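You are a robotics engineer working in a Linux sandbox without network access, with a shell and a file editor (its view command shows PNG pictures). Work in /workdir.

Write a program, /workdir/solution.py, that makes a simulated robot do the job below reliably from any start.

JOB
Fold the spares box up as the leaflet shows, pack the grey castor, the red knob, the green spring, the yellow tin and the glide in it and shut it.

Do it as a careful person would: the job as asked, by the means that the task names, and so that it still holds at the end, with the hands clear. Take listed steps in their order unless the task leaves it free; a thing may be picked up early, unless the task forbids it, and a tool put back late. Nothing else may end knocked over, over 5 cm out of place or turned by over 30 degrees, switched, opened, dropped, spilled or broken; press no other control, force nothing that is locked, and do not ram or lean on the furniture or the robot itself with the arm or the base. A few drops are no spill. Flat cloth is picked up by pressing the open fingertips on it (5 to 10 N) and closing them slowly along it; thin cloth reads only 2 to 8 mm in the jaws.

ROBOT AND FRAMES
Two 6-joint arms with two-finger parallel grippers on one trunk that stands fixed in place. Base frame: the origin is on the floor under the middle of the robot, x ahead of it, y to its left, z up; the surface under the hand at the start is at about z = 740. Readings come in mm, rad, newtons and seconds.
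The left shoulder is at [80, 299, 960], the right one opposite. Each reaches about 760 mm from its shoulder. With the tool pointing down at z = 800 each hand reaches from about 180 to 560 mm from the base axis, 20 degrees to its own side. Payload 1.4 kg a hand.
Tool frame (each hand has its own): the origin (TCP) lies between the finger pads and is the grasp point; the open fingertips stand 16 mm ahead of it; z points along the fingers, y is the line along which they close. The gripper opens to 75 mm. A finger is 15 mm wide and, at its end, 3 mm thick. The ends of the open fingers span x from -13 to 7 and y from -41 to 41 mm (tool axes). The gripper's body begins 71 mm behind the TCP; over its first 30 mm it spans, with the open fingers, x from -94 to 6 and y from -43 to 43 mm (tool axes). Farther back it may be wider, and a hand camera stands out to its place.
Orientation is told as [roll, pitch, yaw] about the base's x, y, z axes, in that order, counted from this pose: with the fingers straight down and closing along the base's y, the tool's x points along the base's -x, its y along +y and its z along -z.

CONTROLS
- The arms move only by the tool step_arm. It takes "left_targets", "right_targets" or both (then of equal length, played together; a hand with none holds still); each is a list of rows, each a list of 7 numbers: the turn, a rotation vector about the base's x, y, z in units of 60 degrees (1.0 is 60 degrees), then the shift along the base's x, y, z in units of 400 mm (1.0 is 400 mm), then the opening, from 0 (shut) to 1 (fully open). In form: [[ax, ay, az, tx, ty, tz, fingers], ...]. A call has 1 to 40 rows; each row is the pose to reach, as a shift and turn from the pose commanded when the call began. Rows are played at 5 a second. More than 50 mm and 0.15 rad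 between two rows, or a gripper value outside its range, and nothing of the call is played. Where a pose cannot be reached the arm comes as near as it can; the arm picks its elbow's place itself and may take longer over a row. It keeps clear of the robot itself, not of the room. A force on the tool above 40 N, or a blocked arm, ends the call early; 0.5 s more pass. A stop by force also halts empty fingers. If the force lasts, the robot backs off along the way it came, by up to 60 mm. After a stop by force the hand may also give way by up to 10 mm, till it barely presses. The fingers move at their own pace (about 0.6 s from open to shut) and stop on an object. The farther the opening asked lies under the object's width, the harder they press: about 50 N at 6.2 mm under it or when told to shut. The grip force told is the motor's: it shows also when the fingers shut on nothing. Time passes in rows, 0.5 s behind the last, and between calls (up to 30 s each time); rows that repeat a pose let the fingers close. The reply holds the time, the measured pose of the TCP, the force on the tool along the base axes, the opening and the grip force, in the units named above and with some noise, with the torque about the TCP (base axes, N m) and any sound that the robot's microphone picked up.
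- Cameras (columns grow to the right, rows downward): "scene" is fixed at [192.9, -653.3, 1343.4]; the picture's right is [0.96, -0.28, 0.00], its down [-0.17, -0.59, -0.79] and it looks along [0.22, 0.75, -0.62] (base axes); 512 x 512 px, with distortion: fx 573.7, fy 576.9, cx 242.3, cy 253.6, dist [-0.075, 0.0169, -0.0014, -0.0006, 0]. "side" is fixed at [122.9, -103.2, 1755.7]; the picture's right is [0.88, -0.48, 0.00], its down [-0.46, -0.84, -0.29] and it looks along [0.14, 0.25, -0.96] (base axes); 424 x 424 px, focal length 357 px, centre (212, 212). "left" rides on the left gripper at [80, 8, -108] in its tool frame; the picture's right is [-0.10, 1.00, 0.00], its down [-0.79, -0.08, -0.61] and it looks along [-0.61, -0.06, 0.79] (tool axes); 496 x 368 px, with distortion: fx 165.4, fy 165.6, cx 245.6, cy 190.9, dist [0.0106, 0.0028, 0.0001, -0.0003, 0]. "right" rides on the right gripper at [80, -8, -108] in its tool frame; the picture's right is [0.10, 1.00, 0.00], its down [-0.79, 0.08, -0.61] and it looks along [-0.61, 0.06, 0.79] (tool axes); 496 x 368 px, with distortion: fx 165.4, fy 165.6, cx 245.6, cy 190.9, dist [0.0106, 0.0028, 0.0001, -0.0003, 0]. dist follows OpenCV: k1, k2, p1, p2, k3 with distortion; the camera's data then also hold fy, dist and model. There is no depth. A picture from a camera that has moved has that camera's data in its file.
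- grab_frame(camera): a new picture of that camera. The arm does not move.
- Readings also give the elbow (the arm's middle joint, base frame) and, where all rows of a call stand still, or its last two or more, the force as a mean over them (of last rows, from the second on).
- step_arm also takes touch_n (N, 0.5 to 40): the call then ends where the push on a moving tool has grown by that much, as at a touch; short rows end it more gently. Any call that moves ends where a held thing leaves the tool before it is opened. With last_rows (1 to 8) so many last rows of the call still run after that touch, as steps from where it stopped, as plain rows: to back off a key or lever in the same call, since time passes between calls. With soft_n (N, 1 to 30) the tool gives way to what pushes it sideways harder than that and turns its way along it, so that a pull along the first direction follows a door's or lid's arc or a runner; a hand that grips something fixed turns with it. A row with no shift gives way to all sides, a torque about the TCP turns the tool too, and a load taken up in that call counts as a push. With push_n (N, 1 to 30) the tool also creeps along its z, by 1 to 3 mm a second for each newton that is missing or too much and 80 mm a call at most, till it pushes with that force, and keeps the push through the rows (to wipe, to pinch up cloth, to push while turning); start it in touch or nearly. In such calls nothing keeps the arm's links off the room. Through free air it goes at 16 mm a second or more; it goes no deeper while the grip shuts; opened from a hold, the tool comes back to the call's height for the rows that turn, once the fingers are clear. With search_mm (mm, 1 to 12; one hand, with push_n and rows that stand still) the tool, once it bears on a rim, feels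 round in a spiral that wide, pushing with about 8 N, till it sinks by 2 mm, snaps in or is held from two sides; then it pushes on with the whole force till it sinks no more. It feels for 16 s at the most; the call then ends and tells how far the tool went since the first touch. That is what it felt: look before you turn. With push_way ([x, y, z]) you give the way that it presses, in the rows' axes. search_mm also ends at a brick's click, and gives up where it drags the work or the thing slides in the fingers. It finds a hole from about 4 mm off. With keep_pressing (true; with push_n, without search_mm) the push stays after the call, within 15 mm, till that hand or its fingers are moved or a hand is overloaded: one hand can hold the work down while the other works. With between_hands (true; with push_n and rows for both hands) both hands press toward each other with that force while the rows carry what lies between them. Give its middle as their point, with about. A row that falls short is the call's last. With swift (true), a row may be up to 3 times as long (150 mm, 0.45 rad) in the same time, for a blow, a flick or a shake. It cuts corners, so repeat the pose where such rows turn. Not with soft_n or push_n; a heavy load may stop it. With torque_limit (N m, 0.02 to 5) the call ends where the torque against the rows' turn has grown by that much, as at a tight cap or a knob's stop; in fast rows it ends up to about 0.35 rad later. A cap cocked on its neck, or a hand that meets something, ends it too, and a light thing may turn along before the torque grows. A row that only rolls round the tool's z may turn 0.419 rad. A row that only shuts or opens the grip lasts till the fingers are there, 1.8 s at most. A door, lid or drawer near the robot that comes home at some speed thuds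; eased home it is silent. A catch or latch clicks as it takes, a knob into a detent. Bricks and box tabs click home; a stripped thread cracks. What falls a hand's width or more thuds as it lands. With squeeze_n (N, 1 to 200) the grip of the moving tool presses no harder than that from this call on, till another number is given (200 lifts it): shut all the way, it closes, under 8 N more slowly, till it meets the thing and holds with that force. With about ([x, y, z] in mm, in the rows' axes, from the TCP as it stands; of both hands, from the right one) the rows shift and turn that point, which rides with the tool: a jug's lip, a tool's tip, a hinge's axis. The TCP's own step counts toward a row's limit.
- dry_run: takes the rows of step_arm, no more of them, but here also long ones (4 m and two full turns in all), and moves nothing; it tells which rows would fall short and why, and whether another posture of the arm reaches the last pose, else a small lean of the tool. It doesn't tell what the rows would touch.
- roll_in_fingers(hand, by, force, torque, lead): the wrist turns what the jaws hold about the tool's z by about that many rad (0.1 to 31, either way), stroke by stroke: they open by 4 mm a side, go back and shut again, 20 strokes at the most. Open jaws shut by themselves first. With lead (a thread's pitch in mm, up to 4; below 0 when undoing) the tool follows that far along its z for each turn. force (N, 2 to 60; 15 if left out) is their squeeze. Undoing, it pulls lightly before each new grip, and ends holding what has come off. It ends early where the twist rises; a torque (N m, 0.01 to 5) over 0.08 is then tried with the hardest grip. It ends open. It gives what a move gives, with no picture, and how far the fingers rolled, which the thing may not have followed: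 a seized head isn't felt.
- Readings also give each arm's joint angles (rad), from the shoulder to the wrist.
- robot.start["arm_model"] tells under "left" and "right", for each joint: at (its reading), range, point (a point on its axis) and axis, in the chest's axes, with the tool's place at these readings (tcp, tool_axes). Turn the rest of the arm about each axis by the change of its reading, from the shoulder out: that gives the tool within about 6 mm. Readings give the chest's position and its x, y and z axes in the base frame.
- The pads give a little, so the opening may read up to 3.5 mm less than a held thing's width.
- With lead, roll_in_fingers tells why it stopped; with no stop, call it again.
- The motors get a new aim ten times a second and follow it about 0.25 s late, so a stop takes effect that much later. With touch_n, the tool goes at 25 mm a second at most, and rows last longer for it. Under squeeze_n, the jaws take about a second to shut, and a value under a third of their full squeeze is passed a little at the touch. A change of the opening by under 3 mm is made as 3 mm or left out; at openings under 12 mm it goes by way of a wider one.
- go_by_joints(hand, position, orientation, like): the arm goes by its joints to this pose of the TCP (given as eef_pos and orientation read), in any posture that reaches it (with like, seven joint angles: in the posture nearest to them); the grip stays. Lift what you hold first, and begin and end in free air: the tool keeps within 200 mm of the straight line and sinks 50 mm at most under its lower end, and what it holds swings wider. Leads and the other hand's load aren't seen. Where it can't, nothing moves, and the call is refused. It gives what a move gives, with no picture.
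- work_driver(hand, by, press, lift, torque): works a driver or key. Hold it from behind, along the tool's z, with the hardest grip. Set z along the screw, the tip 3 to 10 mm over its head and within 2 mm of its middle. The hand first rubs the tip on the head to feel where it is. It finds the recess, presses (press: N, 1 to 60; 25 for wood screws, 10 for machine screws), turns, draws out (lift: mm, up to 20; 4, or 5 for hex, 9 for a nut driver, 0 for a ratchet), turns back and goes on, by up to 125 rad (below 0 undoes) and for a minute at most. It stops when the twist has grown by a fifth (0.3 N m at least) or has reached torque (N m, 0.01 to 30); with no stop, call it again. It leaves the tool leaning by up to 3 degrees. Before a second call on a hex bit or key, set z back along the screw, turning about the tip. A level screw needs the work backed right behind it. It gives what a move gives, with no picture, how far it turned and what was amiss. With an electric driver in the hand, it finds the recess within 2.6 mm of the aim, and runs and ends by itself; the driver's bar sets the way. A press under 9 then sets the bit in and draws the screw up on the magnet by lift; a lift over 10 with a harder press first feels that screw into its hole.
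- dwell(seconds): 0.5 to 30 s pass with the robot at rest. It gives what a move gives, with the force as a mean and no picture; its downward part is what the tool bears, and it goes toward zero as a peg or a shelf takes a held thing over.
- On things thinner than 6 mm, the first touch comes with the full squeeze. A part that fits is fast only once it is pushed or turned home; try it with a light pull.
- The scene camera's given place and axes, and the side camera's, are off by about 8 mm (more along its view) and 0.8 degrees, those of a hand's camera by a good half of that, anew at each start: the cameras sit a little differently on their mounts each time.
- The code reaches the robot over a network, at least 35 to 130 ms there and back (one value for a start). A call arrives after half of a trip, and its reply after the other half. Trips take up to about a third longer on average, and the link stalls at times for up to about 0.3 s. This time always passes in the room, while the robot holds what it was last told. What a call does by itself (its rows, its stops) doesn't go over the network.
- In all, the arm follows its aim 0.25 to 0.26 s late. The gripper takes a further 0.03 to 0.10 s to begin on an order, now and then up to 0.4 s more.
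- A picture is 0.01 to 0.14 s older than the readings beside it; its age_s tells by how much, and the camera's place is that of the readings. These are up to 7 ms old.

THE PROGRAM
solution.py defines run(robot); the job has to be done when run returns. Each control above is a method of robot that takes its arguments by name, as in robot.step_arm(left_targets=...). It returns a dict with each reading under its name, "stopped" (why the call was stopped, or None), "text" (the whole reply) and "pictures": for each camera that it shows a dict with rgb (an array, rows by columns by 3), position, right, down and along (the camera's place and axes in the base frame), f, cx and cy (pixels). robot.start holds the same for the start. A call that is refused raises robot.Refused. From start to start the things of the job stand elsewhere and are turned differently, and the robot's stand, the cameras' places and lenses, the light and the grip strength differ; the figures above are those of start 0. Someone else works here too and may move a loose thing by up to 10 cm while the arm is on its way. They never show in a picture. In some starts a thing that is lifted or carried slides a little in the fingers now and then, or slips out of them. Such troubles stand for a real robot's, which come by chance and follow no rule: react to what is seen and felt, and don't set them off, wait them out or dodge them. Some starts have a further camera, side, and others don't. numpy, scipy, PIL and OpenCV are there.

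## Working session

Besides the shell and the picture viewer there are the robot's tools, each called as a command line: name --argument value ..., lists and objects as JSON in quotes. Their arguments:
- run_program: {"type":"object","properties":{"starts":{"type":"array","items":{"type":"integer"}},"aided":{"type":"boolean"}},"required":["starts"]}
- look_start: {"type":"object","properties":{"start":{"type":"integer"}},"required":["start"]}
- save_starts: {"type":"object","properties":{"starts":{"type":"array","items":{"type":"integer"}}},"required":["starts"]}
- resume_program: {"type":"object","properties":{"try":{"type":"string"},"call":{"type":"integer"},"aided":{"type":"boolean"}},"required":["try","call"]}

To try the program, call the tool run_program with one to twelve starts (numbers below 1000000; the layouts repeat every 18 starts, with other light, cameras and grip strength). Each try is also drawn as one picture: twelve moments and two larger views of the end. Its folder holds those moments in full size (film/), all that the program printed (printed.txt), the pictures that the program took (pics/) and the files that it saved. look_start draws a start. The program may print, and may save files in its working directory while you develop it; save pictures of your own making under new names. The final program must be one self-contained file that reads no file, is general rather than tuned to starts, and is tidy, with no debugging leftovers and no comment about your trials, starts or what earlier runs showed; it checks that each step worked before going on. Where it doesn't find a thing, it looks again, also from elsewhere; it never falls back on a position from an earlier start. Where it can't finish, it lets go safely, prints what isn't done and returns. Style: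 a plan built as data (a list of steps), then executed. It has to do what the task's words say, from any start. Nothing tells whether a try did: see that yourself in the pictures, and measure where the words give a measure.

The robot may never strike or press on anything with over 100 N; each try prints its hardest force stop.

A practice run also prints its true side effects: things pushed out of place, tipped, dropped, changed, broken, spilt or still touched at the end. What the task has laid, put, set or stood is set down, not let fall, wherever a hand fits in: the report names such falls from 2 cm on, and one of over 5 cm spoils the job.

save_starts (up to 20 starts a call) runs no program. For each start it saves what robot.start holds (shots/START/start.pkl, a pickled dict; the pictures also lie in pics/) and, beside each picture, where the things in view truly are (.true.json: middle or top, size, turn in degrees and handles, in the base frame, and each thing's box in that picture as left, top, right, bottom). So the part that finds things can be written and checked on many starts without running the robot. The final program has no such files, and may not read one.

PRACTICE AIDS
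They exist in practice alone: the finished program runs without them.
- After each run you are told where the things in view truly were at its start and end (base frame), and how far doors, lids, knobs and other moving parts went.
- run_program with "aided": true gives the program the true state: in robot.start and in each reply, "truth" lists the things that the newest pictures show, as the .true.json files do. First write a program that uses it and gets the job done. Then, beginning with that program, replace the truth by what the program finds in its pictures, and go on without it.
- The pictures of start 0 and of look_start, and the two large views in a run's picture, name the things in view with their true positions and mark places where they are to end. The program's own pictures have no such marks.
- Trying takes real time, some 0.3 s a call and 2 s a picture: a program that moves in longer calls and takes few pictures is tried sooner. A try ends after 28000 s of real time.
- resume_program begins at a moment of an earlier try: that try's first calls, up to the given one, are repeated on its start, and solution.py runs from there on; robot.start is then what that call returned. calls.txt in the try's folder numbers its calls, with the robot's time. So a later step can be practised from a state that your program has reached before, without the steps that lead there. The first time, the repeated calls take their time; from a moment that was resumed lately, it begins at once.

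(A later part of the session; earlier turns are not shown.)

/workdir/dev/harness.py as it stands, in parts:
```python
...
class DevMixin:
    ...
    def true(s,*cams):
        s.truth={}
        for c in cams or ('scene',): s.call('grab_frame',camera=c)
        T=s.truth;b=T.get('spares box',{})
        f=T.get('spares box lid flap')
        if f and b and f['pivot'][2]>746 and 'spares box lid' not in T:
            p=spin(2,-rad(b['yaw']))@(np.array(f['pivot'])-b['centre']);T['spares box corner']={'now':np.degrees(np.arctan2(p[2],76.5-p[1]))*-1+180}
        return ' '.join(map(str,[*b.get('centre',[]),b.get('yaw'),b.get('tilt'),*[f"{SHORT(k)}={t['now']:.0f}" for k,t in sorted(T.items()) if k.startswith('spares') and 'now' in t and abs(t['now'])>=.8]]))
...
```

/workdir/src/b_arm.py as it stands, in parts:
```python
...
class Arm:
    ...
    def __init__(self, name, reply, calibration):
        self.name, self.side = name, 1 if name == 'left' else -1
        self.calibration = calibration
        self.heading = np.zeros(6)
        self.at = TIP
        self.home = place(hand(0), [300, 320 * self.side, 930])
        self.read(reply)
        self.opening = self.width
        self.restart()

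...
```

run_program --starts '[0,1,2,3,4,5,6,7,8]'

```text
start 0: the program ran to its end; ended at 10 s after 12 calls; force stops 0; side effects: none; picture: runs/057_start0/film.png
truly, at the start (base frame, mm): spares box middle [341.0, 47.0, 741.0], turned -12.0 degrees; grey castor middle [250.0, -250.0, 760.0], turned -85.0 degrees; spares box inside top [341.0, 48.0, 743.0], turned -12.0 degrees; red knob middle [332.0, -204.0, 756.0], turned -166.0 degrees; green spring middle [482.0, -152.0, 753.0], turned -127.0 degrees; yellow tin middle [367.0, 466.0, 751.0], turned -59.0 degrees; glide middle [216.0, 402.0, 760.0], turned -35.0 degrees; spares box lid middle [382.0, 244.0, 741.0], turned to 0.0 degrees (shut 90.0, open 0.0); spares box lid flap middle [402.0, 335.0, 741.0], turned to 0.0 degrees (shut 90.0, open 0.0); spares box inner wall middle [308.0, -113.0, 741.0], turned to -0.0 degrees (shut 90.0, open 0.0); spares box left lid wing middle [273.0, 270.0, 741.0], turned to 0.0 degrees (shut 90.0, open 0.0); spares box wall top middle [314.0, -84.0, 741.0], turned to -0.0 degrees (shut 90.0, open 0.0); spares box front wall middle [320.0, -55.0, 741.0], turned to -0.0 degrees (shut 90.0, open 0.0); spares box right lid wing middle [493.0, 224.0, 741.0], turned to 0.0 degrees (shut 90.0, open 0.0); spares box back wall middle [362.0, 148.0, 741.0], turned to -0.0 degrees (shut 90.0, open 0.0); grey castor wheels middle [227.0, -252.0, 760.0], turned to -0.0 degrees (shut 0.0, open 360.0)
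truly, at the end (base frame, mm): spares box middle [341.0, 47.0, 741.0], turned -12.0 degrees; grey castor middle [250.0, -250.0, 760.0], turned -85.0 degrees; spares box inside top [341.0, 48.0, 743.0], turned -12.0 degrees; red knob middle [332.0, -204.0, 756.0], turned -166.0 degrees; green spring middle [482.0, -152.0, 753.0], turned -127.0 degrees; yellow tin middle [367.0, 466.0, 751.0], turned -59.0 degrees; glide middle [216.0, 402.0, 760.0], turned -35.0 degrees; spares box lid flap middle [402.0, 335.0, 741.0], turned to 0.0 degrees (shut 90.0, open 0.0); spares box lid middle [382.0, 244.0, 741.0], turned to 0.0 degrees (shut 90.0, open 0.0); spares box right lid wing middle [493.0, 224.0, 741.0], turned to 0.0 degrees (shut 90.0, open 0.0); spares box left lid wing middle [273.0, 270.0, 741.0], turned to 0.0 degrees (shut 90.0, open 0.0); grey castor wheels middle [227.0, -252.0, 760.0], turned to -0.0 degrees (shut 0.0, open 360.0); spares box back wall middle [362.0, 148.0, 741.0], turned to -0.0 degrees (shut 90.0, open 0.0); spares box right back ear middle [483.0, 122.0, 741.0], turned to 0.0 degrees (shut 90.0, open 0.0); spares box left back ear middle [242.0, 172.0, 741.0], turned to 0.0 degrees (shut 90.0, open 0.0); spares box inner wall middle [308.0, -113.0, 741.0], turned to -0.0 degrees (shut 90.0, open 0.0)
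truly, parts that move: spares box lid turns from 90 (shut) to 0 (open) degrees: 0 at the start, 0 to 0 on the way, 0 at the end; spares box lid flap turns from 90 (shut) to 0 (open) degrees: 0 at the start, 0 to 0 on the way, 0 at the end; spares box inner wall turns from 90 (shut) to 0 (open) degrees: -0 at the start, -0 to -0 on the way, -0 at the end; spares box left lid wing turns from 90 (shut) to 0 (open) degrees: 0 at the start, 0 to 0 on the way, 0 at the end; spares box wall top turns from 90 (shut) to 0 (open) degrees: -0 at the start, -0 to -0 on the way, -0 at the end; spares box front wall turns from 90 (shut) to 0 (open) degrees: -0 at the start, -0 to -0 on the way, -0 at the end; spares box right lid wing turns from 90 (shut) to 0 (open) degrees: 0 at the start, 0 to 0 on the way, 0 at the end; spares box back wall turns from 90 (shut) to 0 (open) degrees: -0 at the start, -0 to -0 on the way, -0 at the end

start 1: the program ran to its end; ended at 11 s after 12 calls; force stops 0; side effects: none; picture: runs/057_start1/film.png
truly, at the start (base frame, mm): spares box middle [343.0, -37.0, 741.0], turned 25.0 degrees; grey castor middle [250.0, -300.0, 760.0], turned -85.0 degrees; spares box inside top [343.0, -35.0, 743.0], turned 25.0 degrees; red knob middle [333.0, -369.0, 756.0], turned -13.0 degrees; green spring middle [431.0, -293.0, 753.0], turned -141.0 degrees; yellow tin middle [501.0, 383.0, 751.0], turned 53.0 degrees; glide middle [441.0, 288.0, 760.0], turned -144.0 degrees; spares box back wall middle [300.0, 57.0, 741.0], turned to -0.0 degrees (shut 90.0, open 0.0); spares box left front ear middle [274.0, -181.0, 741.0], turned to -0.0 degrees (shut 90.0, open 0.0); spares box lid middle [260.0, 146.0, 741.0], turned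 to 0.0 degrees (shut 90.0, open 0.0); spares box inner wall middle [411.0, -184.0, 741.0], turned to -0.0 degrees (shut 90.0, open 0.0); spares box wall top middle [399.0, -158.0, 741.0], turned to -0.0 degrees (shut 90.0, open 0.0); spares box right back ear middle [413.0, 108.0, 741.0], turned to 0.0 degrees (shut 90.0, open 0.0); spares box right lid wing middle [360.0, 196.0, 741.0], turned to 0.0 degrees (shut 90.0, open 0.0); grey castor wheels middle [227.0, -302.0, 760.0], turned to -0.0 degrees (shut 0.0, open 360.0); spares box front wall middle [386.0, -130.0, 741.0], turned to -0.0 degrees (shut 90.0, open 0.0)
truly, at the end (base frame, mm): spares box middle [343.0, -37.0, 741.0], turned 25.0 degrees; grey castor middle [250.0, -300.0, 760.0], turned -85.0 degrees; spares box inside top [343.0, -35.0, 743.0], turned 25.0 degrees; red knob middle [333.0, -369.0, 756.0], turned -13.0 degrees; green spring middle [431.0, -293.0, 753.0], turned -141.0 degrees; yellow tin middle [501.0, 383.0, 751.0], turned 53.0 degrees; glide middle [441.0, 288.0, 760.0], turned -144.0 degrees; spares box right lid wing middle [360.0, 196.0, 741.0], turned to 0.0 degrees (shut 90.0, open 0.0); grey castor wheels middle [227.0, -302.0, 760.0], turned to -0.0 degrees (shut 0.0, open 360.0); spares box inner wall middle [411.0, -184.0, 741.0], turned to -0.0 degrees (shut 90.0, open 0.0); spares box wall top middle [399.0, -158.0, 741.0], turned to -0.0 degrees (shut 90.0, open 0.0); spares box left front ear middle [274.0, -181.0, 741.0], turned to -0.0 degrees (shut 90.0, open 0.0); spares box front wall middle [386.0, -130.0, 741.0], turned to -0.0 degrees (shut 90.0, open 0.0); spares box lid flap middle [221.0, 231.0, 741.0], turned to 0.0 degrees (shut 90.0, open 0.0);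 spares box right back ear middle [413.0, 108.0, 741.0], turned to 0.0 degrees (shut 90.0, open 0.0); spares box lid middle [260.0, 146.0, 741.0], turned to 0.0 degrees (shut 90.0, open 0.0)
truly, parts that move: spares box back wall turns from 90 (shut) to 0 (open) degrees: -0 at the start, -0 to -0 on the way, -0 at the end; spares box left front ear turns from 90 (shut) to 0 (open) degrees: -0 at the start, -0 to -0 on the way, -0 at the end; spares box lid turns from 90 (shut) to 0 (open) degrees: 0 at the start, 0 to 0 on the way, 0 at the end; spares box inner wall turns from 90 (shut) to 0 (open) degrees: -0 at the start, -0 to -0 on the way, -0 at the end; spares box wall top turns from 90 (shut) to 0 (open) degrees: -0 at the start, -0 to -0 on the way, -0 at the end; spares box right back ear turns from 90 (shut) to 0 (open) degrees: 0 at the start, 0 to 0 on the way, 0 at the end; spares box right lid wing turns from 90 (shut) to 0 (open) degrees: 0 at the start, 0 to 0 on the way, 0 at the end; grey castor wheels turns from 0 (shut) to 360 (open) degrees: -0 at the start, -0 to -0 on the way, -0 at the end

start 2: the program ran to its end; ended at 11 s after 12 calls; force stops 0; side effects: none; picture: runs/057_start2/film.png
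truly, at the start (base frame, mm): spares box middle [325.0, -40.0, 741.0], turned -9.0 degrees; grey castor middle [250.0, -300.0, 760.0], turned -85.0 degrees; spares box inside top [326.0, -38.0, 743.0], turned -9.0 degrees; red knob middle [572.0, -263.0, 756.0], turned 151.0 degrees; green spring middle [371.0, -361.0, 753.0], turned -121.0 degrees; yellow tin middle [385.0, 403.0, 751.0], turned -176.0 degrees; glide middle [449.0, 325.0, 760.0], turned -148.0 degrees; spares box lid flap middle [370.0, 252.0, 741.0], turned to 0.0 degrees (shut 90.0, open 0.0); grey castor wheels middle [227.0, -302.0, 760.0], turned to -0.0 degrees (shut 0.0, open 360.0); spares box left lid wing middle [245.0, 179.0, 741.0], turned to 0.0 degrees (shut 90.0, open 0.0); spares box lid middle [356.0, 159.0, 741.0], turned to 0.0 degrees (shut 90.0, open 0.0); spares box inner wall middle [301.0, -200.0, 741.0], turned to -0.0 degrees (shut 90.0, open 0.0); spares box right lid wing middle [467.0, 146.0, 741.0], turned to 0.0 degrees (shut 90.0, open 0.0); spares box wall top middle [306.0, -171.0, 741.0], turned to -0.0 degrees (shut 90.0, open 0.0); spares box left back ear middle [219.0, 80.0, 741.0], turned to 0.0 degrees (shut 90.0, open 0.0)
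truly, at the end (base frame, mm): spares box middle [325.0, -40.0, 741.0], turned -9.0 degrees; grey castor middle [250.0, -300.0, 760.0], turned -85.0 degrees; spares box inside top [326.0, -38.0, 743.0], turned -9.0 degrees; red knob middle [572.0, -263.0, 756.0], turned 151.0 degrees; green spring middle [371.0, -361.0, 753.0], turned -121.0 degrees; yellow tin middle [385.0, 403.0, 751.0], turned -176.0 degrees; glide middle [449.0, 325.0, 760.0], turned -148.0 degrees; spares box lid flap middle [370.0, 252.0, 741.0], turned to 0.0 degrees (shut 90.0, open 0.0); grey castor wheels middle [227.0, -302.0, 760.0], turned to -0.0 degrees (shut 0.0, open 360.0); spares box right front ear middle [432.0, -160.0, 741.0], turned to -0.0 degrees (shut 90.0, open 0.0); spares box inner wall middle [301.0, -200.0, 741.0], turned to -0.0 degrees (shut 90.0, open 0.0); spares box lid middle [356.0, 159.0, 741.0], turned to 0.0 degrees (shut 90.0, open 0.0); spares box right lid wing middle [467.0, 146.0, 741.0], turned to 0.0 degrees (shut 90.0, open 0.0); spares box wall top middle [306.0, -171.0, 741.0], turned to -0.0 degrees (shut 90.0, open 0.0); spares box front wall middle [310.0, -142.0, 741.0], turned to -0.0 degrees (shut 90.0, open 0.0); spares box left lid wing middle [245.0, 179.0, 741.0], turned to 0.0 degrees (shut 90.0, open 0.0)
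truly, parts that move: spares box lid flap turns from 90 (shut) to 0 (open) degrees: 0 at the start, 0 to 0 on the way, 0 at the end; grey castor wheels turns from 0 (shut) to 360 (open) degrees: -0 at the start, -0 to -0 on the way, -0 at the end; spares box left lid wing turns from 90 (shut) to 0 (open) degrees: 0 at the start, 0 to 0 on the way, 0 at the end; spares box lid turns from 90 (shut) to 0 (open) degrees: 0 at the start, 0 to 0 on the way, 0 at the end; spares box inner wall turns from 90 (shut) to 0 (open) degrees: -0 at the start, -0 to -0 on the way, -0 at the end; spares box right lid wing turns from 90 (shut) to 0 (open) degrees: 0 at the start, 0 to 0 on the way, 0 at the end; spares box wall top turns from 90 (shut) to 0 (open) degrees: -0 at the start, -0 to -0 on the way, -0 at the end; spares box left back ear turns from 90 (shut) to 0 (open) degrees: 0 at the start, 0 to 0 on the way, 0 at the end

start 3: the program ran to its end; ended at 10 s after 12 calls; force stops 0; side effects: none; picture: runs/057_start3/film.png
truly, at the start (base frame, mm): spares box middle [379.0, -30.0, 741.0], turned -9.0 degrees; grey castor middle [250.0, -300.0, 760.0], turned -85.0 degrees; spares box inside top [379.0, -29.0, 743.0], turned -9.0 degrees; red knob middle [244.0, -422.0, 756.0], turned 60.0 degrees; green spring middle [480.0, -285.0, 753.0], turned -114.0 degrees; yellow tin middle [268.0, 298.0, 751.0], turned 123.0 degrees; glide middle [410.0, 393.0, 760.0], turned 107.0 degrees; spares box left back ear middle [273.0, 90.0, 741.0], turned to 0.0 degrees (shut 90.0, open 0.0); spares box left side middle [257.0, -11.0, 741.0], turned to 0.0 degrees (shut 90.0, open 0.0); spares box inner wall middle [353.0, -191.0, 741.0],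 turned to -0.0 degrees (shut 90.0, open 0.0); grey castor wheels middle [227.0, -302.0, 760.0], turned to -0.0 degrees (shut 0.0, open 360.0); spares box wall top middle [358.0, -162.0, 741.0], turned to -0.0 degrees (shut 90.0, open 0.0); spares box front wall middle [362.0, -132.0, 741.0], turned to -0.0 degrees (shut 90.0, open 0.0); spares box back wall middle [395.0, 72.0, 741.0], turned to -0.0 degrees (shut 90.0, open 0.0); spares box left front ear middle [241.0, -113.0, 741.0], turned to -0.0 degrees (shut 90.0, open 0.0); spares box left lid wing middle [300.0, 189.0, 741.0], turned to 0.0 degrees (shut 90.0, open 0.0)
truly, at the end (base frame, mm): spares box middle [379.0, -30.0, 741.0], turned -9.0 degrees; grey castor middle [250.0, -300.0, 760.0], turned -85.0 degrees; spares box inside top [379.0, -29.0, 743.0], turned -9.0 degrees; red knob middle [244.0, -422.0, 756.0], turned 60.0 degrees; green spring middle [480.0, -285.0, 753.0], turned -114.0 degrees; yellow tin middle [268.0, 298.0, 751.0], turned 123.0 degrees; glide middle [410.0, 393.0, 760.0], turned 107.0 degrees; spares box lid flap middle [424.0, 261.0, 741.0], turned to 0.0 degrees (shut 90.0, open 0.0); grey castor wheels middle [227.0, -302.0, 760.0], turned to -0.0 degrees (shut 0.0, open 360.0); spares box inner wall middle [353.0, -191.0, 741.0], turned to -0.0 degrees (shut 90.0, open 0.0); spares box lid middle [410.0, 168.0, 741.0], turned to 0.0 degrees (shut 90.0, open 0.0); spares box left lid wing middle [300.0, 189.0, 741.0], turned to 0.0 degrees (shut 90.0, open 0.0); spares box wall top middle [358.0, -162.0, 741.0], turned to -0.0 degrees (shut 90.0, open 0.0); spares box right front ear middle [484.0, -151.0, 741.0], turned to -0.0 degrees (shut 90.0, open 0.0); spares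 box right lid wing middle [521.0, 154.0, 741.0], turned to 0.0 degrees (shut 90.0, open 0.0); spares box front wall middle [362.0, -132.0, 741.0], turned to -0.0 degrees (shut 90.0, open 0.0)
truly, parts that move: spares box left back ear turns from 90 (shut) to 0 (open) degrees: 0 at the start, 0 to 0 on the way, 0 at the end; spares box left side turns from 90 (shut) to 0 (open) degrees: 0 at the start, 0 to 0 on the way, 0 at the end; spares box inner wall turns from 90 (shut) to 0 (open) degrees: -0 at the start, -0 to -0 on the way, -0 at the end; grey castor wheels turns from 0 (shut) to 360 (open) degrees: -0 at the start, -0 to -0 on the way, -0 at the end; spares box wall top turns from 90 (shut) to 0 (open) degrees: -0 at the start, -0 to -0 on the way, -0 at the end; spares box front wall turns from 90 (shut) to 0 (open) degrees: -0 at the start, -0 to -0 on the way, -0 at the end; spares box back wall turns from 90 (shut) to 0 (open) degrees: -0 at the start, -0 to -0 on the way, -0 at the end; spares box left front ear turns from 90 (shut) to 0 (open) degrees: -0 at the start, -0 to -0 on the way, -0 at the end

start 4: the program ran to its end; ended at 11 s after 12 calls; force stops 0; side effects: none; picture: runs/057_start4/film.png
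truly, at the start (base frame, mm): spares box middle [380.0, -38.0, 741.0], turned 2.0 degrees; grey castor middle [300.0, -300.0, 760.0], turned -85.0 degrees; spares box inside top [380.0, -37.0, 743.0], turned 2.0 degrees; red knob middle [263.0, -222.0, 756.0], turned -17.0 degrees; green spring middle [606.0, -134.0, 753.0], turned 162.0 degrees; yellow tin middle [490.0, 369.0, 751.0], turned 37.0 degrees; glide middle [667.0, 225.0, 760.0], turned 63.0 degrees; spares box wall top middle [386.0, -171.0, 741.0], turned to -0.0 degrees (shut 90.0, open 0.0); spares box front wall middle [384.0, -142.0, 741.0], turned to -0.0 degrees (shut 90.0, open 0.0); spares box inner wall middle [387.0, -201.0, 741.0], turned to -0.0 degrees (shut 90.0, open 0.0); spares box left front ear middle [262.0, -146.0, 741.0], turned to -0.0 degrees (shut 90.0, open 0.0); grey castor wheels middle [277.0, -302.0, 760.0], turned to -0.0 degrees (shut 0.0, open 360.0); spares box right front ear middle [507.0, -136.0, 741.0], turned to -0.0 degrees (shut 90.0, open 0.0); spares box left side middle [257.0, -43.0, 741.0], turned to 0.0 degrees (shut 90.0, open 0.0); spares box left lid wing middle [260.0, 162.0, 741.0], turned to 0.0 degrees (shut 90.0, open 0.0); spares box lid middle [373.0, 163.0, 741.0], turned to 0.0 degrees (shut 90.0, open 0.0)
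truly, at the end (base frame, mm): spares box middle [380.0, -38.0, 741.0], turned 2.0 degrees; grey castor middle [300.0, -300.0, 760.0], turned -85.0 degrees; spares box inside top [380.0, -37.0, 743.0], turned 2.0 degrees; red knob middle [263.0, -222.0, 756.0], turned -17.0 degrees; green spring middle [606.0, -134.0, 753.0], turned 162.0 degrees; yellow tin middle [490.0, 369.0, 751.0], turned 37.0 degrees; glide middle [667.0, 225.0, 760.0], turned 63.0 degrees; spares box lid flap middle [369.0, 256.0, 741.0], turned to 0.0 degrees (shut 90.0, open 0.0); grey castor wheels middle [277.0, -302.0, 760.0], turned to -0.0 degrees (shut 0.0, open 360.0); spares box inner wall middle [387.0, -201.0, 741.0], turned to -0.0 degrees (shut 90.0, open 0.0); spares box right lid wing middle [485.0, 170.0, 741.0], turned to 0.0 degrees (shut 90.0, open 0.0); spares box wall top middle [386.0, -171.0, 741.0], turned to -0.0 degrees (shut 90.0, open 0.0); spares box lid middle [373.0, 163.0, 741.0], turned to 0.0 degrees (shut 90.0, open 0.0); spares box front wall middle [384.0, -142.0, 741.0], turned to -0.0 degrees (shut 90.0, open 0.0); spares box right front ear middle [507.0, -136.0, 741.0], turned to -0.0 degrees (shut 90.0, open 0.0); spares box left lid wing middle [260.0, 162.0, 741.0], turned to 0.0 degrees (shut 90.0, open 0.0)
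truly, parts that move: spares box wall top turns from 90 (shut) to 0 (open) degrees: -0 at the start, -0 to -0 on the way, -0 at the end; spares box front wall turns from 90 (shut) to 0 (open) degrees: -0 at the start, -0 to -0 on the way, -0 at the end; spares box inner wall turns from 90 (shut) to 0 (open) degrees: -0 at the start, -0 to -0 on the way, -0 at the end; spares box left front ear turns from 90 (shut) to 0 (open) degrees: -0 at the start, -0 to -0 on the way, -0 at the end; grey castor wheels turns from 0 (shut) to 360 (open) degrees: -0 at the start, -0 to -0 on the way, -0 at the end; spares box right front ear turns from 90 (shut) to 0 (open) degrees: -0 at the start, -0 to -0 on the way, -0 at the end; spares box left side turns from 90 (shut) to 0 (open) degrees: 0 at the start, 0 to 0 on the way, 0 at the end; spares box left lid wing turns from 90 (shut) to 0 (open) degrees: 0 at the start, 0 to 0 on the way, 0 at the end

start 5: the program ran to its end; ended at 10 s after 12 calls; force stops 0; side effects: none; picture: runs/057_start5/film.png
truly, at the start (base frame, mm): spares box middle [323.0, -19.0, 741.0], turned -24.0 degrees; grey castor middle [250.0, -300.0, 760.0], turned -85.0 degrees; spares box inside top [324.0, -18.0, 743.0], turned -24.0 degrees; red knob middle [461.0, -288.0, 756.0], turned 29.0 degrees; green spring middle [491.0, -110.0, 753.0], turned 142.0 degrees; yellow tin middle [203.0, 360.0, 751.0], turned -122.0 degrees; glide middle [280.0, 314.0, 760.0], turned 41.0 degrees; spares box left back ear middle [253.0, 125.0, 741.0], turned to 0.0 degrees (shut 90.0, open 0.0); spares box back wall middle [366.0, 75.0, 741.0], turned to -0.0 degrees (shut 90.0, open 0.0); spares box left lid wing middle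 [305.0, 213.0, 741.0], turned to 0.0 degrees (shut 90.0, open 0.0); spares box lid middle [406.0, 164.0, 741.0], turned to 0.0 degrees (shut 90.0, open 0.0); spares box left side middle [211.0, 31.0, 741.0], turned to 0.0 degrees (shut 90.0, open 0.0); spares box wall top middle [268.0, -141.0, 741.0], turned to -0.0 degrees (shut 90.0, open 0.0); spares box inner wall middle [256.0, -167.0, 741.0], turned to -0.0 degrees (shut 90.0, open 0.0); spares box front wall middle [281.0, -113.0, 741.0], turned to -0.0 degrees (shut 90.0, open 0.0); spares box right front ear middle [393.0, -163.0, 741.0], turned to -0.0 degrees (shut 90.0, open 0.0)
truly, at the end (base frame, mm): spares box middle [323.0, -19.0, 741.0], turned -24.0 degrees; grey castor middle [250.0, -300.0, 760.0], turned -85.0 degrees; spares box inside top [324.0, -18.0, 743.0], turned -24.0 degrees; red knob middle [461.0, -288.0, 756.0], turned 29.0 degrees; green spring middle [491.0, -110.0, 753.0], turned 142.0 degrees; yellow tin middle [203.0, 360.0, 751.0], turned -122.0 degrees; glide middle [280.0, 314.0, 760.0], turned 41.0 degrees; spares box lid flap middle [444.0, 249.0, 741.0], turned to 0.0 degrees (shut 90.0, open 0.0); grey castor wheels middle [227.0, -302.0, 760.0], turned to -0.0 degrees (shut 0.0, open 360.0); spares box left lid wing middle [305.0, 213.0, 741.0], turned to 0.0 degrees (shut 90.0, open 0.0); spares box right front ear middle [393.0, -163.0, 741.0], turned to -0.0 degrees (shut 90.0, open 0.0); spares box lid middle [406.0, 164.0, 741.0], turned to 0.0 degrees (shut 90.0, open 0.0); spares box inner wall middle [256.0, -167.0, 741.0], turned to -0.0 degrees (shut 90.0, open 0.0); spares box right lid wing middle [509.0, 121.0, 741.0], turned to 0.0 degrees (shut 90.0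, open 0.0); spares box wall top middle [268.0, -141.0, 741.0], turned to -0.0 degrees (shut 90.0, open 0.0); leaflet middle [663.0, 128.0, 873.0], turned -82.0 degrees
truly, parts that move: spares box left back ear turns from 90 (shut) to 0 (open) degrees: 0 at the start, 0 to 0 on the way, 0 at the end; spares box back wall turns from 90 (shut) to 0 (open) degrees: -0 at the start, -0 to -0 on the way, -0 at the end; spares box left lid wing turns from 90 (shut) to 0 (open) degrees: 0 at the start, 0 to 0 on the way, 0 at the end; spares box lid turns from 90 (shut) to 0 (open) degrees: 0 at the start, 0 to 0 on the way, 0 at the end; spares box left side turns from 90 (shut) to 0 (open) degrees: 0 at the start, 0 to 0 on the way, 0 at the end; spares box wall top turns from 90 (shut) to 0 (open) degrees: -0 at the start, -0 to -0 on the way, -0 at the end; spares box inner wall turns from 90 (shut) to 0 (open) degrees: -0 at the start, -0 to -0 on the way, -0 at the end; spares box front wall turns from 90 (shut) to 0 (open) degrees: -0 at the start, -0 to -0 on the way, -0 at the end

start 6: the program ran to its end; ended at 0 s after 1 calls; force stops 0; side effects: none; picture: runs/057_start6/film.png
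truly, at the start (base frame, mm): spares box middle [499.0, -163.0, 741.0], turned -2.0 degrees; grey castor middle [400.0, -400.0, 760.0], turned -85.0 degrees; spares box inside top [499.0, -161.0, 743.0], turned -2.0 degrees; red knob middle [696.0, -206.0, 756.0], turned 164.0 degrees; green spring middle [550.0, -446.0, 753.0], turned -159.0 degrees; yellow tin middle [391.0, 208.0, 751.0], turned -20.0 degrees; glide middle [525.0, 245.0, 760.0], turned -133.0 degrees; spares box left front ear middle [373.0, -261.0, 741.0], turned to -0.0 degrees (shut 90.0, open 0.0); grey castor wheels middle [377.0, -402.0, 760.0], turned to -0.0 degrees (shut 0.0, open 360.0); spares box left side middle [376.0, -159.0, 741.0], turned to 0.0 degrees (shut 90.0, open 0.0); spares box front wall middle [496.0, -266.0, 741.0], turned to -0.0 degrees (shut 90.0, open 0.0); spares box wall top middle [495.0, -296.0, 741.0], turned to -0.0 degrees (shut 90.0, open 0.0); spares box left lid wing middle [393.0, 45.0, 741.0], turned to 0.0 degrees (shut 90.0, open 0.0); spares box inner wall middle [494.0, -325.0, 741.0], turned to -0.0 degrees (shut 90.0, open 0.0); spares box left back ear middle [379.0, -56.0, 741.0], turned to 0.0 degrees (shut 90.0, open 0.0); spares box lid middle [505.0, 39.0, 741.0], turned to 0.0 degrees (shut 90.0, open 0.0)
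truly, at the end (base frame, mm): spares box middle [499.0, -163.0, 741.0], turned -2.0 degrees; grey castor middle [400.0, -400.0, 760.0], turned -85.0 degrees; spares box inside top [499.0, -161.0, 743.0], turned -2.0 degrees; red knob middle [696.0, -206.0, 756.0], turned 164.0 degrees; green spring middle [550.0, -446.0, 753.0], turned -159.0 degrees; yellow tin middle [391.0, 208.0, 751.0], turned -20.0 degrees; glide middle [525.0, 245.0, 760.0], turned -133.0 degrees; spares box left front ear middle [373.0, -261.0, 741.0], turned to -0.0 degrees (shut 90.0, open 0.0); grey castor wheels middle [377.0, -402.0, 760.0], turned to -0.0 degrees (shut 0.0, open 360.0); spares box left side middle [376.0, -159.0, 741.0], turned to 0.0 degrees (shut 90.0, open 0.0); spares box front wall middle [496.0, -266.0, 741.0], turned to -0.0 degrees (shut 90.0, open 0.0); spares box wall top middle [495.0, -296.0, 741.0], turned to -0.0 degrees (shut 90.0, open 0.0); spares box left lid wing middle [393.0, 45.0, 741.0], turned to 0.0 degrees (shut 90.0, open 0.0); spares box inner wall middle [494.0, -325.0, 741.0], turned to -0.0 degrees (shut 90.0, open 0.0); spares box left back ear middle [379.0, -56.0, 741.0], turned to 0.0 degrees (shut 90.0, open 0.0); spares box lid middle [505.0, 39.0, 741.0], turned to 0.0 degrees (shut 90.0, open 0.0)
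truly, parts that move: spares box left front ear turns from 90 (shut) to 0 (open) degrees: -0 at the start, -0 to -0 on the way, -0 at the end; grey castor wheels turns from 0 (shut) to 360 (open) degrees: -0 at the start, -0 to -0 on the way, -0 at the end; spares box left side turns from 90 (shut) to 0 (open) degrees: 0 at the start, 0 to 0 on the way, 0 at the end; spares box front wall turns from 90 (shut) to 0 (open) degrees: -0 at the start, -0 to -0 on the way, -0 at the end; spares box wall top turns from 90 (shut) to 0 (open) degrees: -0 at the start, -0 to -0 on the way, -0 at the end; spares box left lid wing turns from 90 (shut) to 0 (open) degrees: 0 at the start, 0 to 0 on the way, 0 at the end; spares box inner wall turns from 90 (shut) to 0 (open) degrees: -0 at the start, -0 to -0 on the way, -0 at the end; spares box left back ear turns from 90 (shut) to 0 (open) degrees: 0 at the start, 0 to 0 on the way, 0 at the end
EXC Trouble('a move was refused: 1.0013333333333332 is not a number from 0 to 1') ['run:12', 'play:82']

start 7: the program ran to its end; ended at 10 s after 12 calls; force stops 0; side effects: none; picture: runs/057_start7/film.png
truly, at the start (base frame, mm): spares box middle [409.0, -158.0, 741.0], turned -7.0 degrees; grey castor middle [300.0, -400.0, 760.0], turned -85.0 degrees; spares box inside top [409.0, -156.0, 743.0], turned -7.0 degrees; red knob middle [562.0, -416.0, 756.0], turned -128.0 degrees; green spring middle [490.0, -424.0, 753.0], turned 130.0 degrees; yellow tin middle [308.0, 204.0, 751.0], turned 78.0 degrees; glide middle [447.0, 243.0, 760.0], turned 64.0 degrees; spares box left lid wing middle [322.0, 58.0, 741.0], turned to 0.0 degrees (shut 90.0, open 0.0); spares box left back ear middle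 [299.0, -42.0, 741.0], turned to 0.0 degrees (shut 90.0, open 0.0); spares box left front ear middle [275.0, -245.0, 741.0], turned to -0.0 degrees (shut 90.0, open 0.0); spares box lid middle [433.0, 42.0, 741.0], turned to 0.0 degrees (shut 90.0, open 0.0); grey castor wheels middle [277.0, -402.0, 760.0], turned to -0.0 degrees (shut 0.0, open 360.0); spares box back wall middle [422.0, -56.0, 741.0], turned to -0.0 degrees (shut 90.0, open 0.0); spares box left side middle [287.0, -143.0, 741.0], turned to 0.0 degrees (shut 90.0, open 0.0); spares box inner wall middle [390.0, -319.0, 741.0], turned to -0.0 degrees (shut 90.0, open 0.0); spares box wall top middle [393.0, -290.0, 741.0], turned to -0.0 degrees (shut 90.0, open 0.0)
truly, at the end (base frame, mm): spares box middle [409.0, -158.0, 741.0], turned -7.0 degrees; grey castor middle [300.0, -400.0, 760.0], turned -85.0 degrees; spares box inside top [409.0, -156.0, 743.0], turned -7.0 degrees; red knob middle [562.0, -416.0, 756.0], turned -128.0 degrees; green spring middle [490.0, -424.0, 753.0], turned 130.0 degrees; yellow tin middle [308.0, 204.0, 751.0], turned 78.0 degrees; glide middle [447.0, 243.0, 760.0], turned 64.0 degrees; spares box inner wall middle [390.0, -319.0, 741.0], turned to -0.0 degrees (shut 90.0, open 0.0); spares box wall top middle [393.0, -290.0, 741.0], turned to -0.0 degrees (shut 90.0, open 0.0); spares box front wall middle [397.0, -261.0, 741.0], turned to -0.0 degrees (shut 90.0, open 0.0); grey castor wheels middle [277.0, -402.0, 760.0], turned to -0.0 degrees (shut 0.0, open 360.0); spares box right front ear middle [519.0, -275.0, 741.0], turned to -0.0 degrees (shut 90.0, open 0.0); spares box left front ear middle [275.0, -245.0, 741.0], turned to -0.0 degrees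 (shut 90.0, open 0.0); spares box right side middle [532.0, -173.0, 741.0], turned to 0.0 degrees (shut 90.0, open 0.0); spares box lid flap middle [444.0, 135.0, 741.0], turned to 0.0 degrees (shut 90.0, open 0.0); spares box left side middle [287.0, -143.0, 741.0], turned to 0.0 degrees (shut 90.0, open 0.0)
truly, parts that move: spares box left lid wing turns from 90 (shut) to 0 (open) degrees: 0 at the start, 0 to 0 on the way, 0 at the end; spares box left back ear turns from 90 (shut) to 0 (open) degrees: 0 at the start, 0 to 0 on the way, 0 at the end; spares box left front ear turns from 90 (shut) to 0 (open) degrees: -0 at the start, -0 to -0 on the way, -0 at the end; spares box lid turns from 90 (shut) to 0 (open) degrees: 0 at the start, 0 to 0 on the way, 0 at the end; grey castor wheels turns from 0 (shut) to 360 (open) degrees: -0 at the start, -0 to -0 on the way, -0 at the end; spares box back wall turns from 90 (shut) to 0 (open) degrees: -0 at the start, -0 to -0 on the way, -0 at the end; spares box left side turns from 90 (shut) to 0 (open) degrees: 0 at the start, 0 to 0 on the way, 0 at the end; spares box inner wall turns from 90 (shut) to 0 (open) degrees: -0 at the start, -0 to -0 on the way, -0 at the end

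start 8: the program ran to its end; ended at 11 s after 12 calls; force stops 0; side effects: none; picture: runs/057_start8/film.png
truly, at the start (base frame, mm): spares box middle [444.0, -48.0, 741.0], turned -14.0 degrees; grey castor middle [350.0, -300.0, 760.0], turned -85.0 degrees; spares box inside top [444.0, -46.0, 743.0], turned -14.0 degrees; red knob middle [467.0, -312.0, 756.0], turned 97.0 degrees; green spring middle [652.0, -277.0, 753.0], turned 110.0 degrees; yellow tin middle [555.0, 421.0, 751.0], turned -125.0 degrees; glide middle [413.0, 340.0, 760.0], turned 15.0 degrees; spares box left back ear middle [350.0, 82.0, 741.0], turned to 0.0 degrees (shut 90.0, open 0.0); spares box left front ear middle [299.0, -117.0, 741.0], turned to 0.0 degrees (shut 90.0, open 0.0); spares box left lid wing middle [386.0, 178.0, 741.0], turned to 0.0 degrees (shut 90.0, open 0.0); spares box left side middle [325.0, -17.0, 741.0], turned to 0.0 degrees (shut 90.0, open 0.0); spares box front wall middle [418.0, -148.0, 741.0], turned to -0.0 degrees (shut 90.0, open 0.0); spares box wall top middle [411.0, -177.0, 741.0], turned to -0.0 degrees (shut 90.0, open 0.0); spares box inner wall middle [404.0, -205.0, 741.0], turned to -0.0 degrees (shut 90.0, open 0.0); spares box back wall middle [469.0, 52.0, 741.0], turned to 0.0 degrees (shut 90.0, open 0.0); grey castor wheels middle [327.0, -302.0, 760.0], turned to -0.0 degrees (shut 0.0, open 360.0)
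truly, at the end (base frame, mm): spares box middle [444.0, -48.0, 741.0], turned -14.0 degrees; grey castor middle [350.0, -300.0, 760.0], turned -85.0 degrees; spares box inside top [444.0, -46.0, 743.0], turned -14.0 degrees; red knob middle [467.0, -312.0, 756.0], turned 97.0 degrees; green spring middle [652.0, -277.0, 753.0], turned 110.0 degrees; yellow tin middle [555.0, 421.0, 751.0], turned -125.0 degrees; glide middle [413.0, 340.0, 760.0], turned 15.0 degrees; grey castor wheels middle [327.0, -302.0, 760.0], turned to -0.0 degrees (shut 0.0, open 360.0); spares box lid flap middle [517.0, 238.0, 741.0], turned to 0.0 degrees (shut 90.0, open 0.0); spares box inner wall middle [404.0, -205.0, 741.0], turned to -0.0 degrees (shut 90.0, open 0.0); spares box left lid wing middle [386.0, 178.0, 741.0], turned to 0.0 degrees (shut 90.0, open 0.0); spares box wall top middle [411.0, -177.0, 741.0], turned to -0.0 degrees (shut 90.0, open 0.0); spares box right front ear middle [538.0, -178.0, 741.0], turned to -0.0 degrees (shut 90.0, open 0.0); spares box front wall middle [418.0, -148.0, 741.0], turned to -0.0 degrees (shut 90.0, open 0.0); spares box lid middle [494.0, 147.0, 741.0], turned to -0.0 degrees (shut 90.0, open 0.0); spares box left front ear middle [299.0, -117.0, 741.0], turned to 0.0 degrees (shut 90.0, open 0.0)
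truly, parts that move: spares box left back ear turns from 90 (shut) to 0 (open) degrees: 0 at the start, 0 to 0 on the way, 0 at the end; spares box left front ear turns from 90 (shut) to 0 (open) degrees: 0 at the start, 0 to 0 on the way, 0 at the end; spares box left lid wing turns from 90 (shut) to 0 (open) degrees: 0 at the start, 0 to 0 on the way, 0 at the end; spares box left side turns from 90 (shut) to 0 (open) degrees: 0 at the start, 0 to 0 on the way, 0 at the end; spares box front wall turns from 90 (shut) to 0 (open) degrees: -0 at the start, -0 to -0 on the way, -0 at the end; spares box wall top turns from 90 (shut) to 0 (open) degrees: -0 at the start, -0 to -0 on the way, -0 at the end; spares box inner wall turns from 90 (shut) to 0 (open) degrees: -0 at the start, -0 to -0 on the way, -0 at the end; spares box back wall turns from 90 (shut) to 0 (open) degrees: 0 at the start, 0 to 0 on the way, 0 at the end
```

```bash
cd /workdir; sed -i 's/        self.opening = self.width$/        self.opening = OPEN/' src/b_arm.py; grep -n "self.opening = OPEN" src/b_arm.py; python3 - <<'E'
import json,glob
for i in range(18):
    for f in glob.glob(f'/workdir/shots/{i}/pics/*.true.json'):
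        for t in json.load(open(f))['things']:
            if not t['name'].startswith(('spares','grey','red','green','yellow','glide')): print(i,t)
E
```

```text
80:        self.opening = OPEN
```

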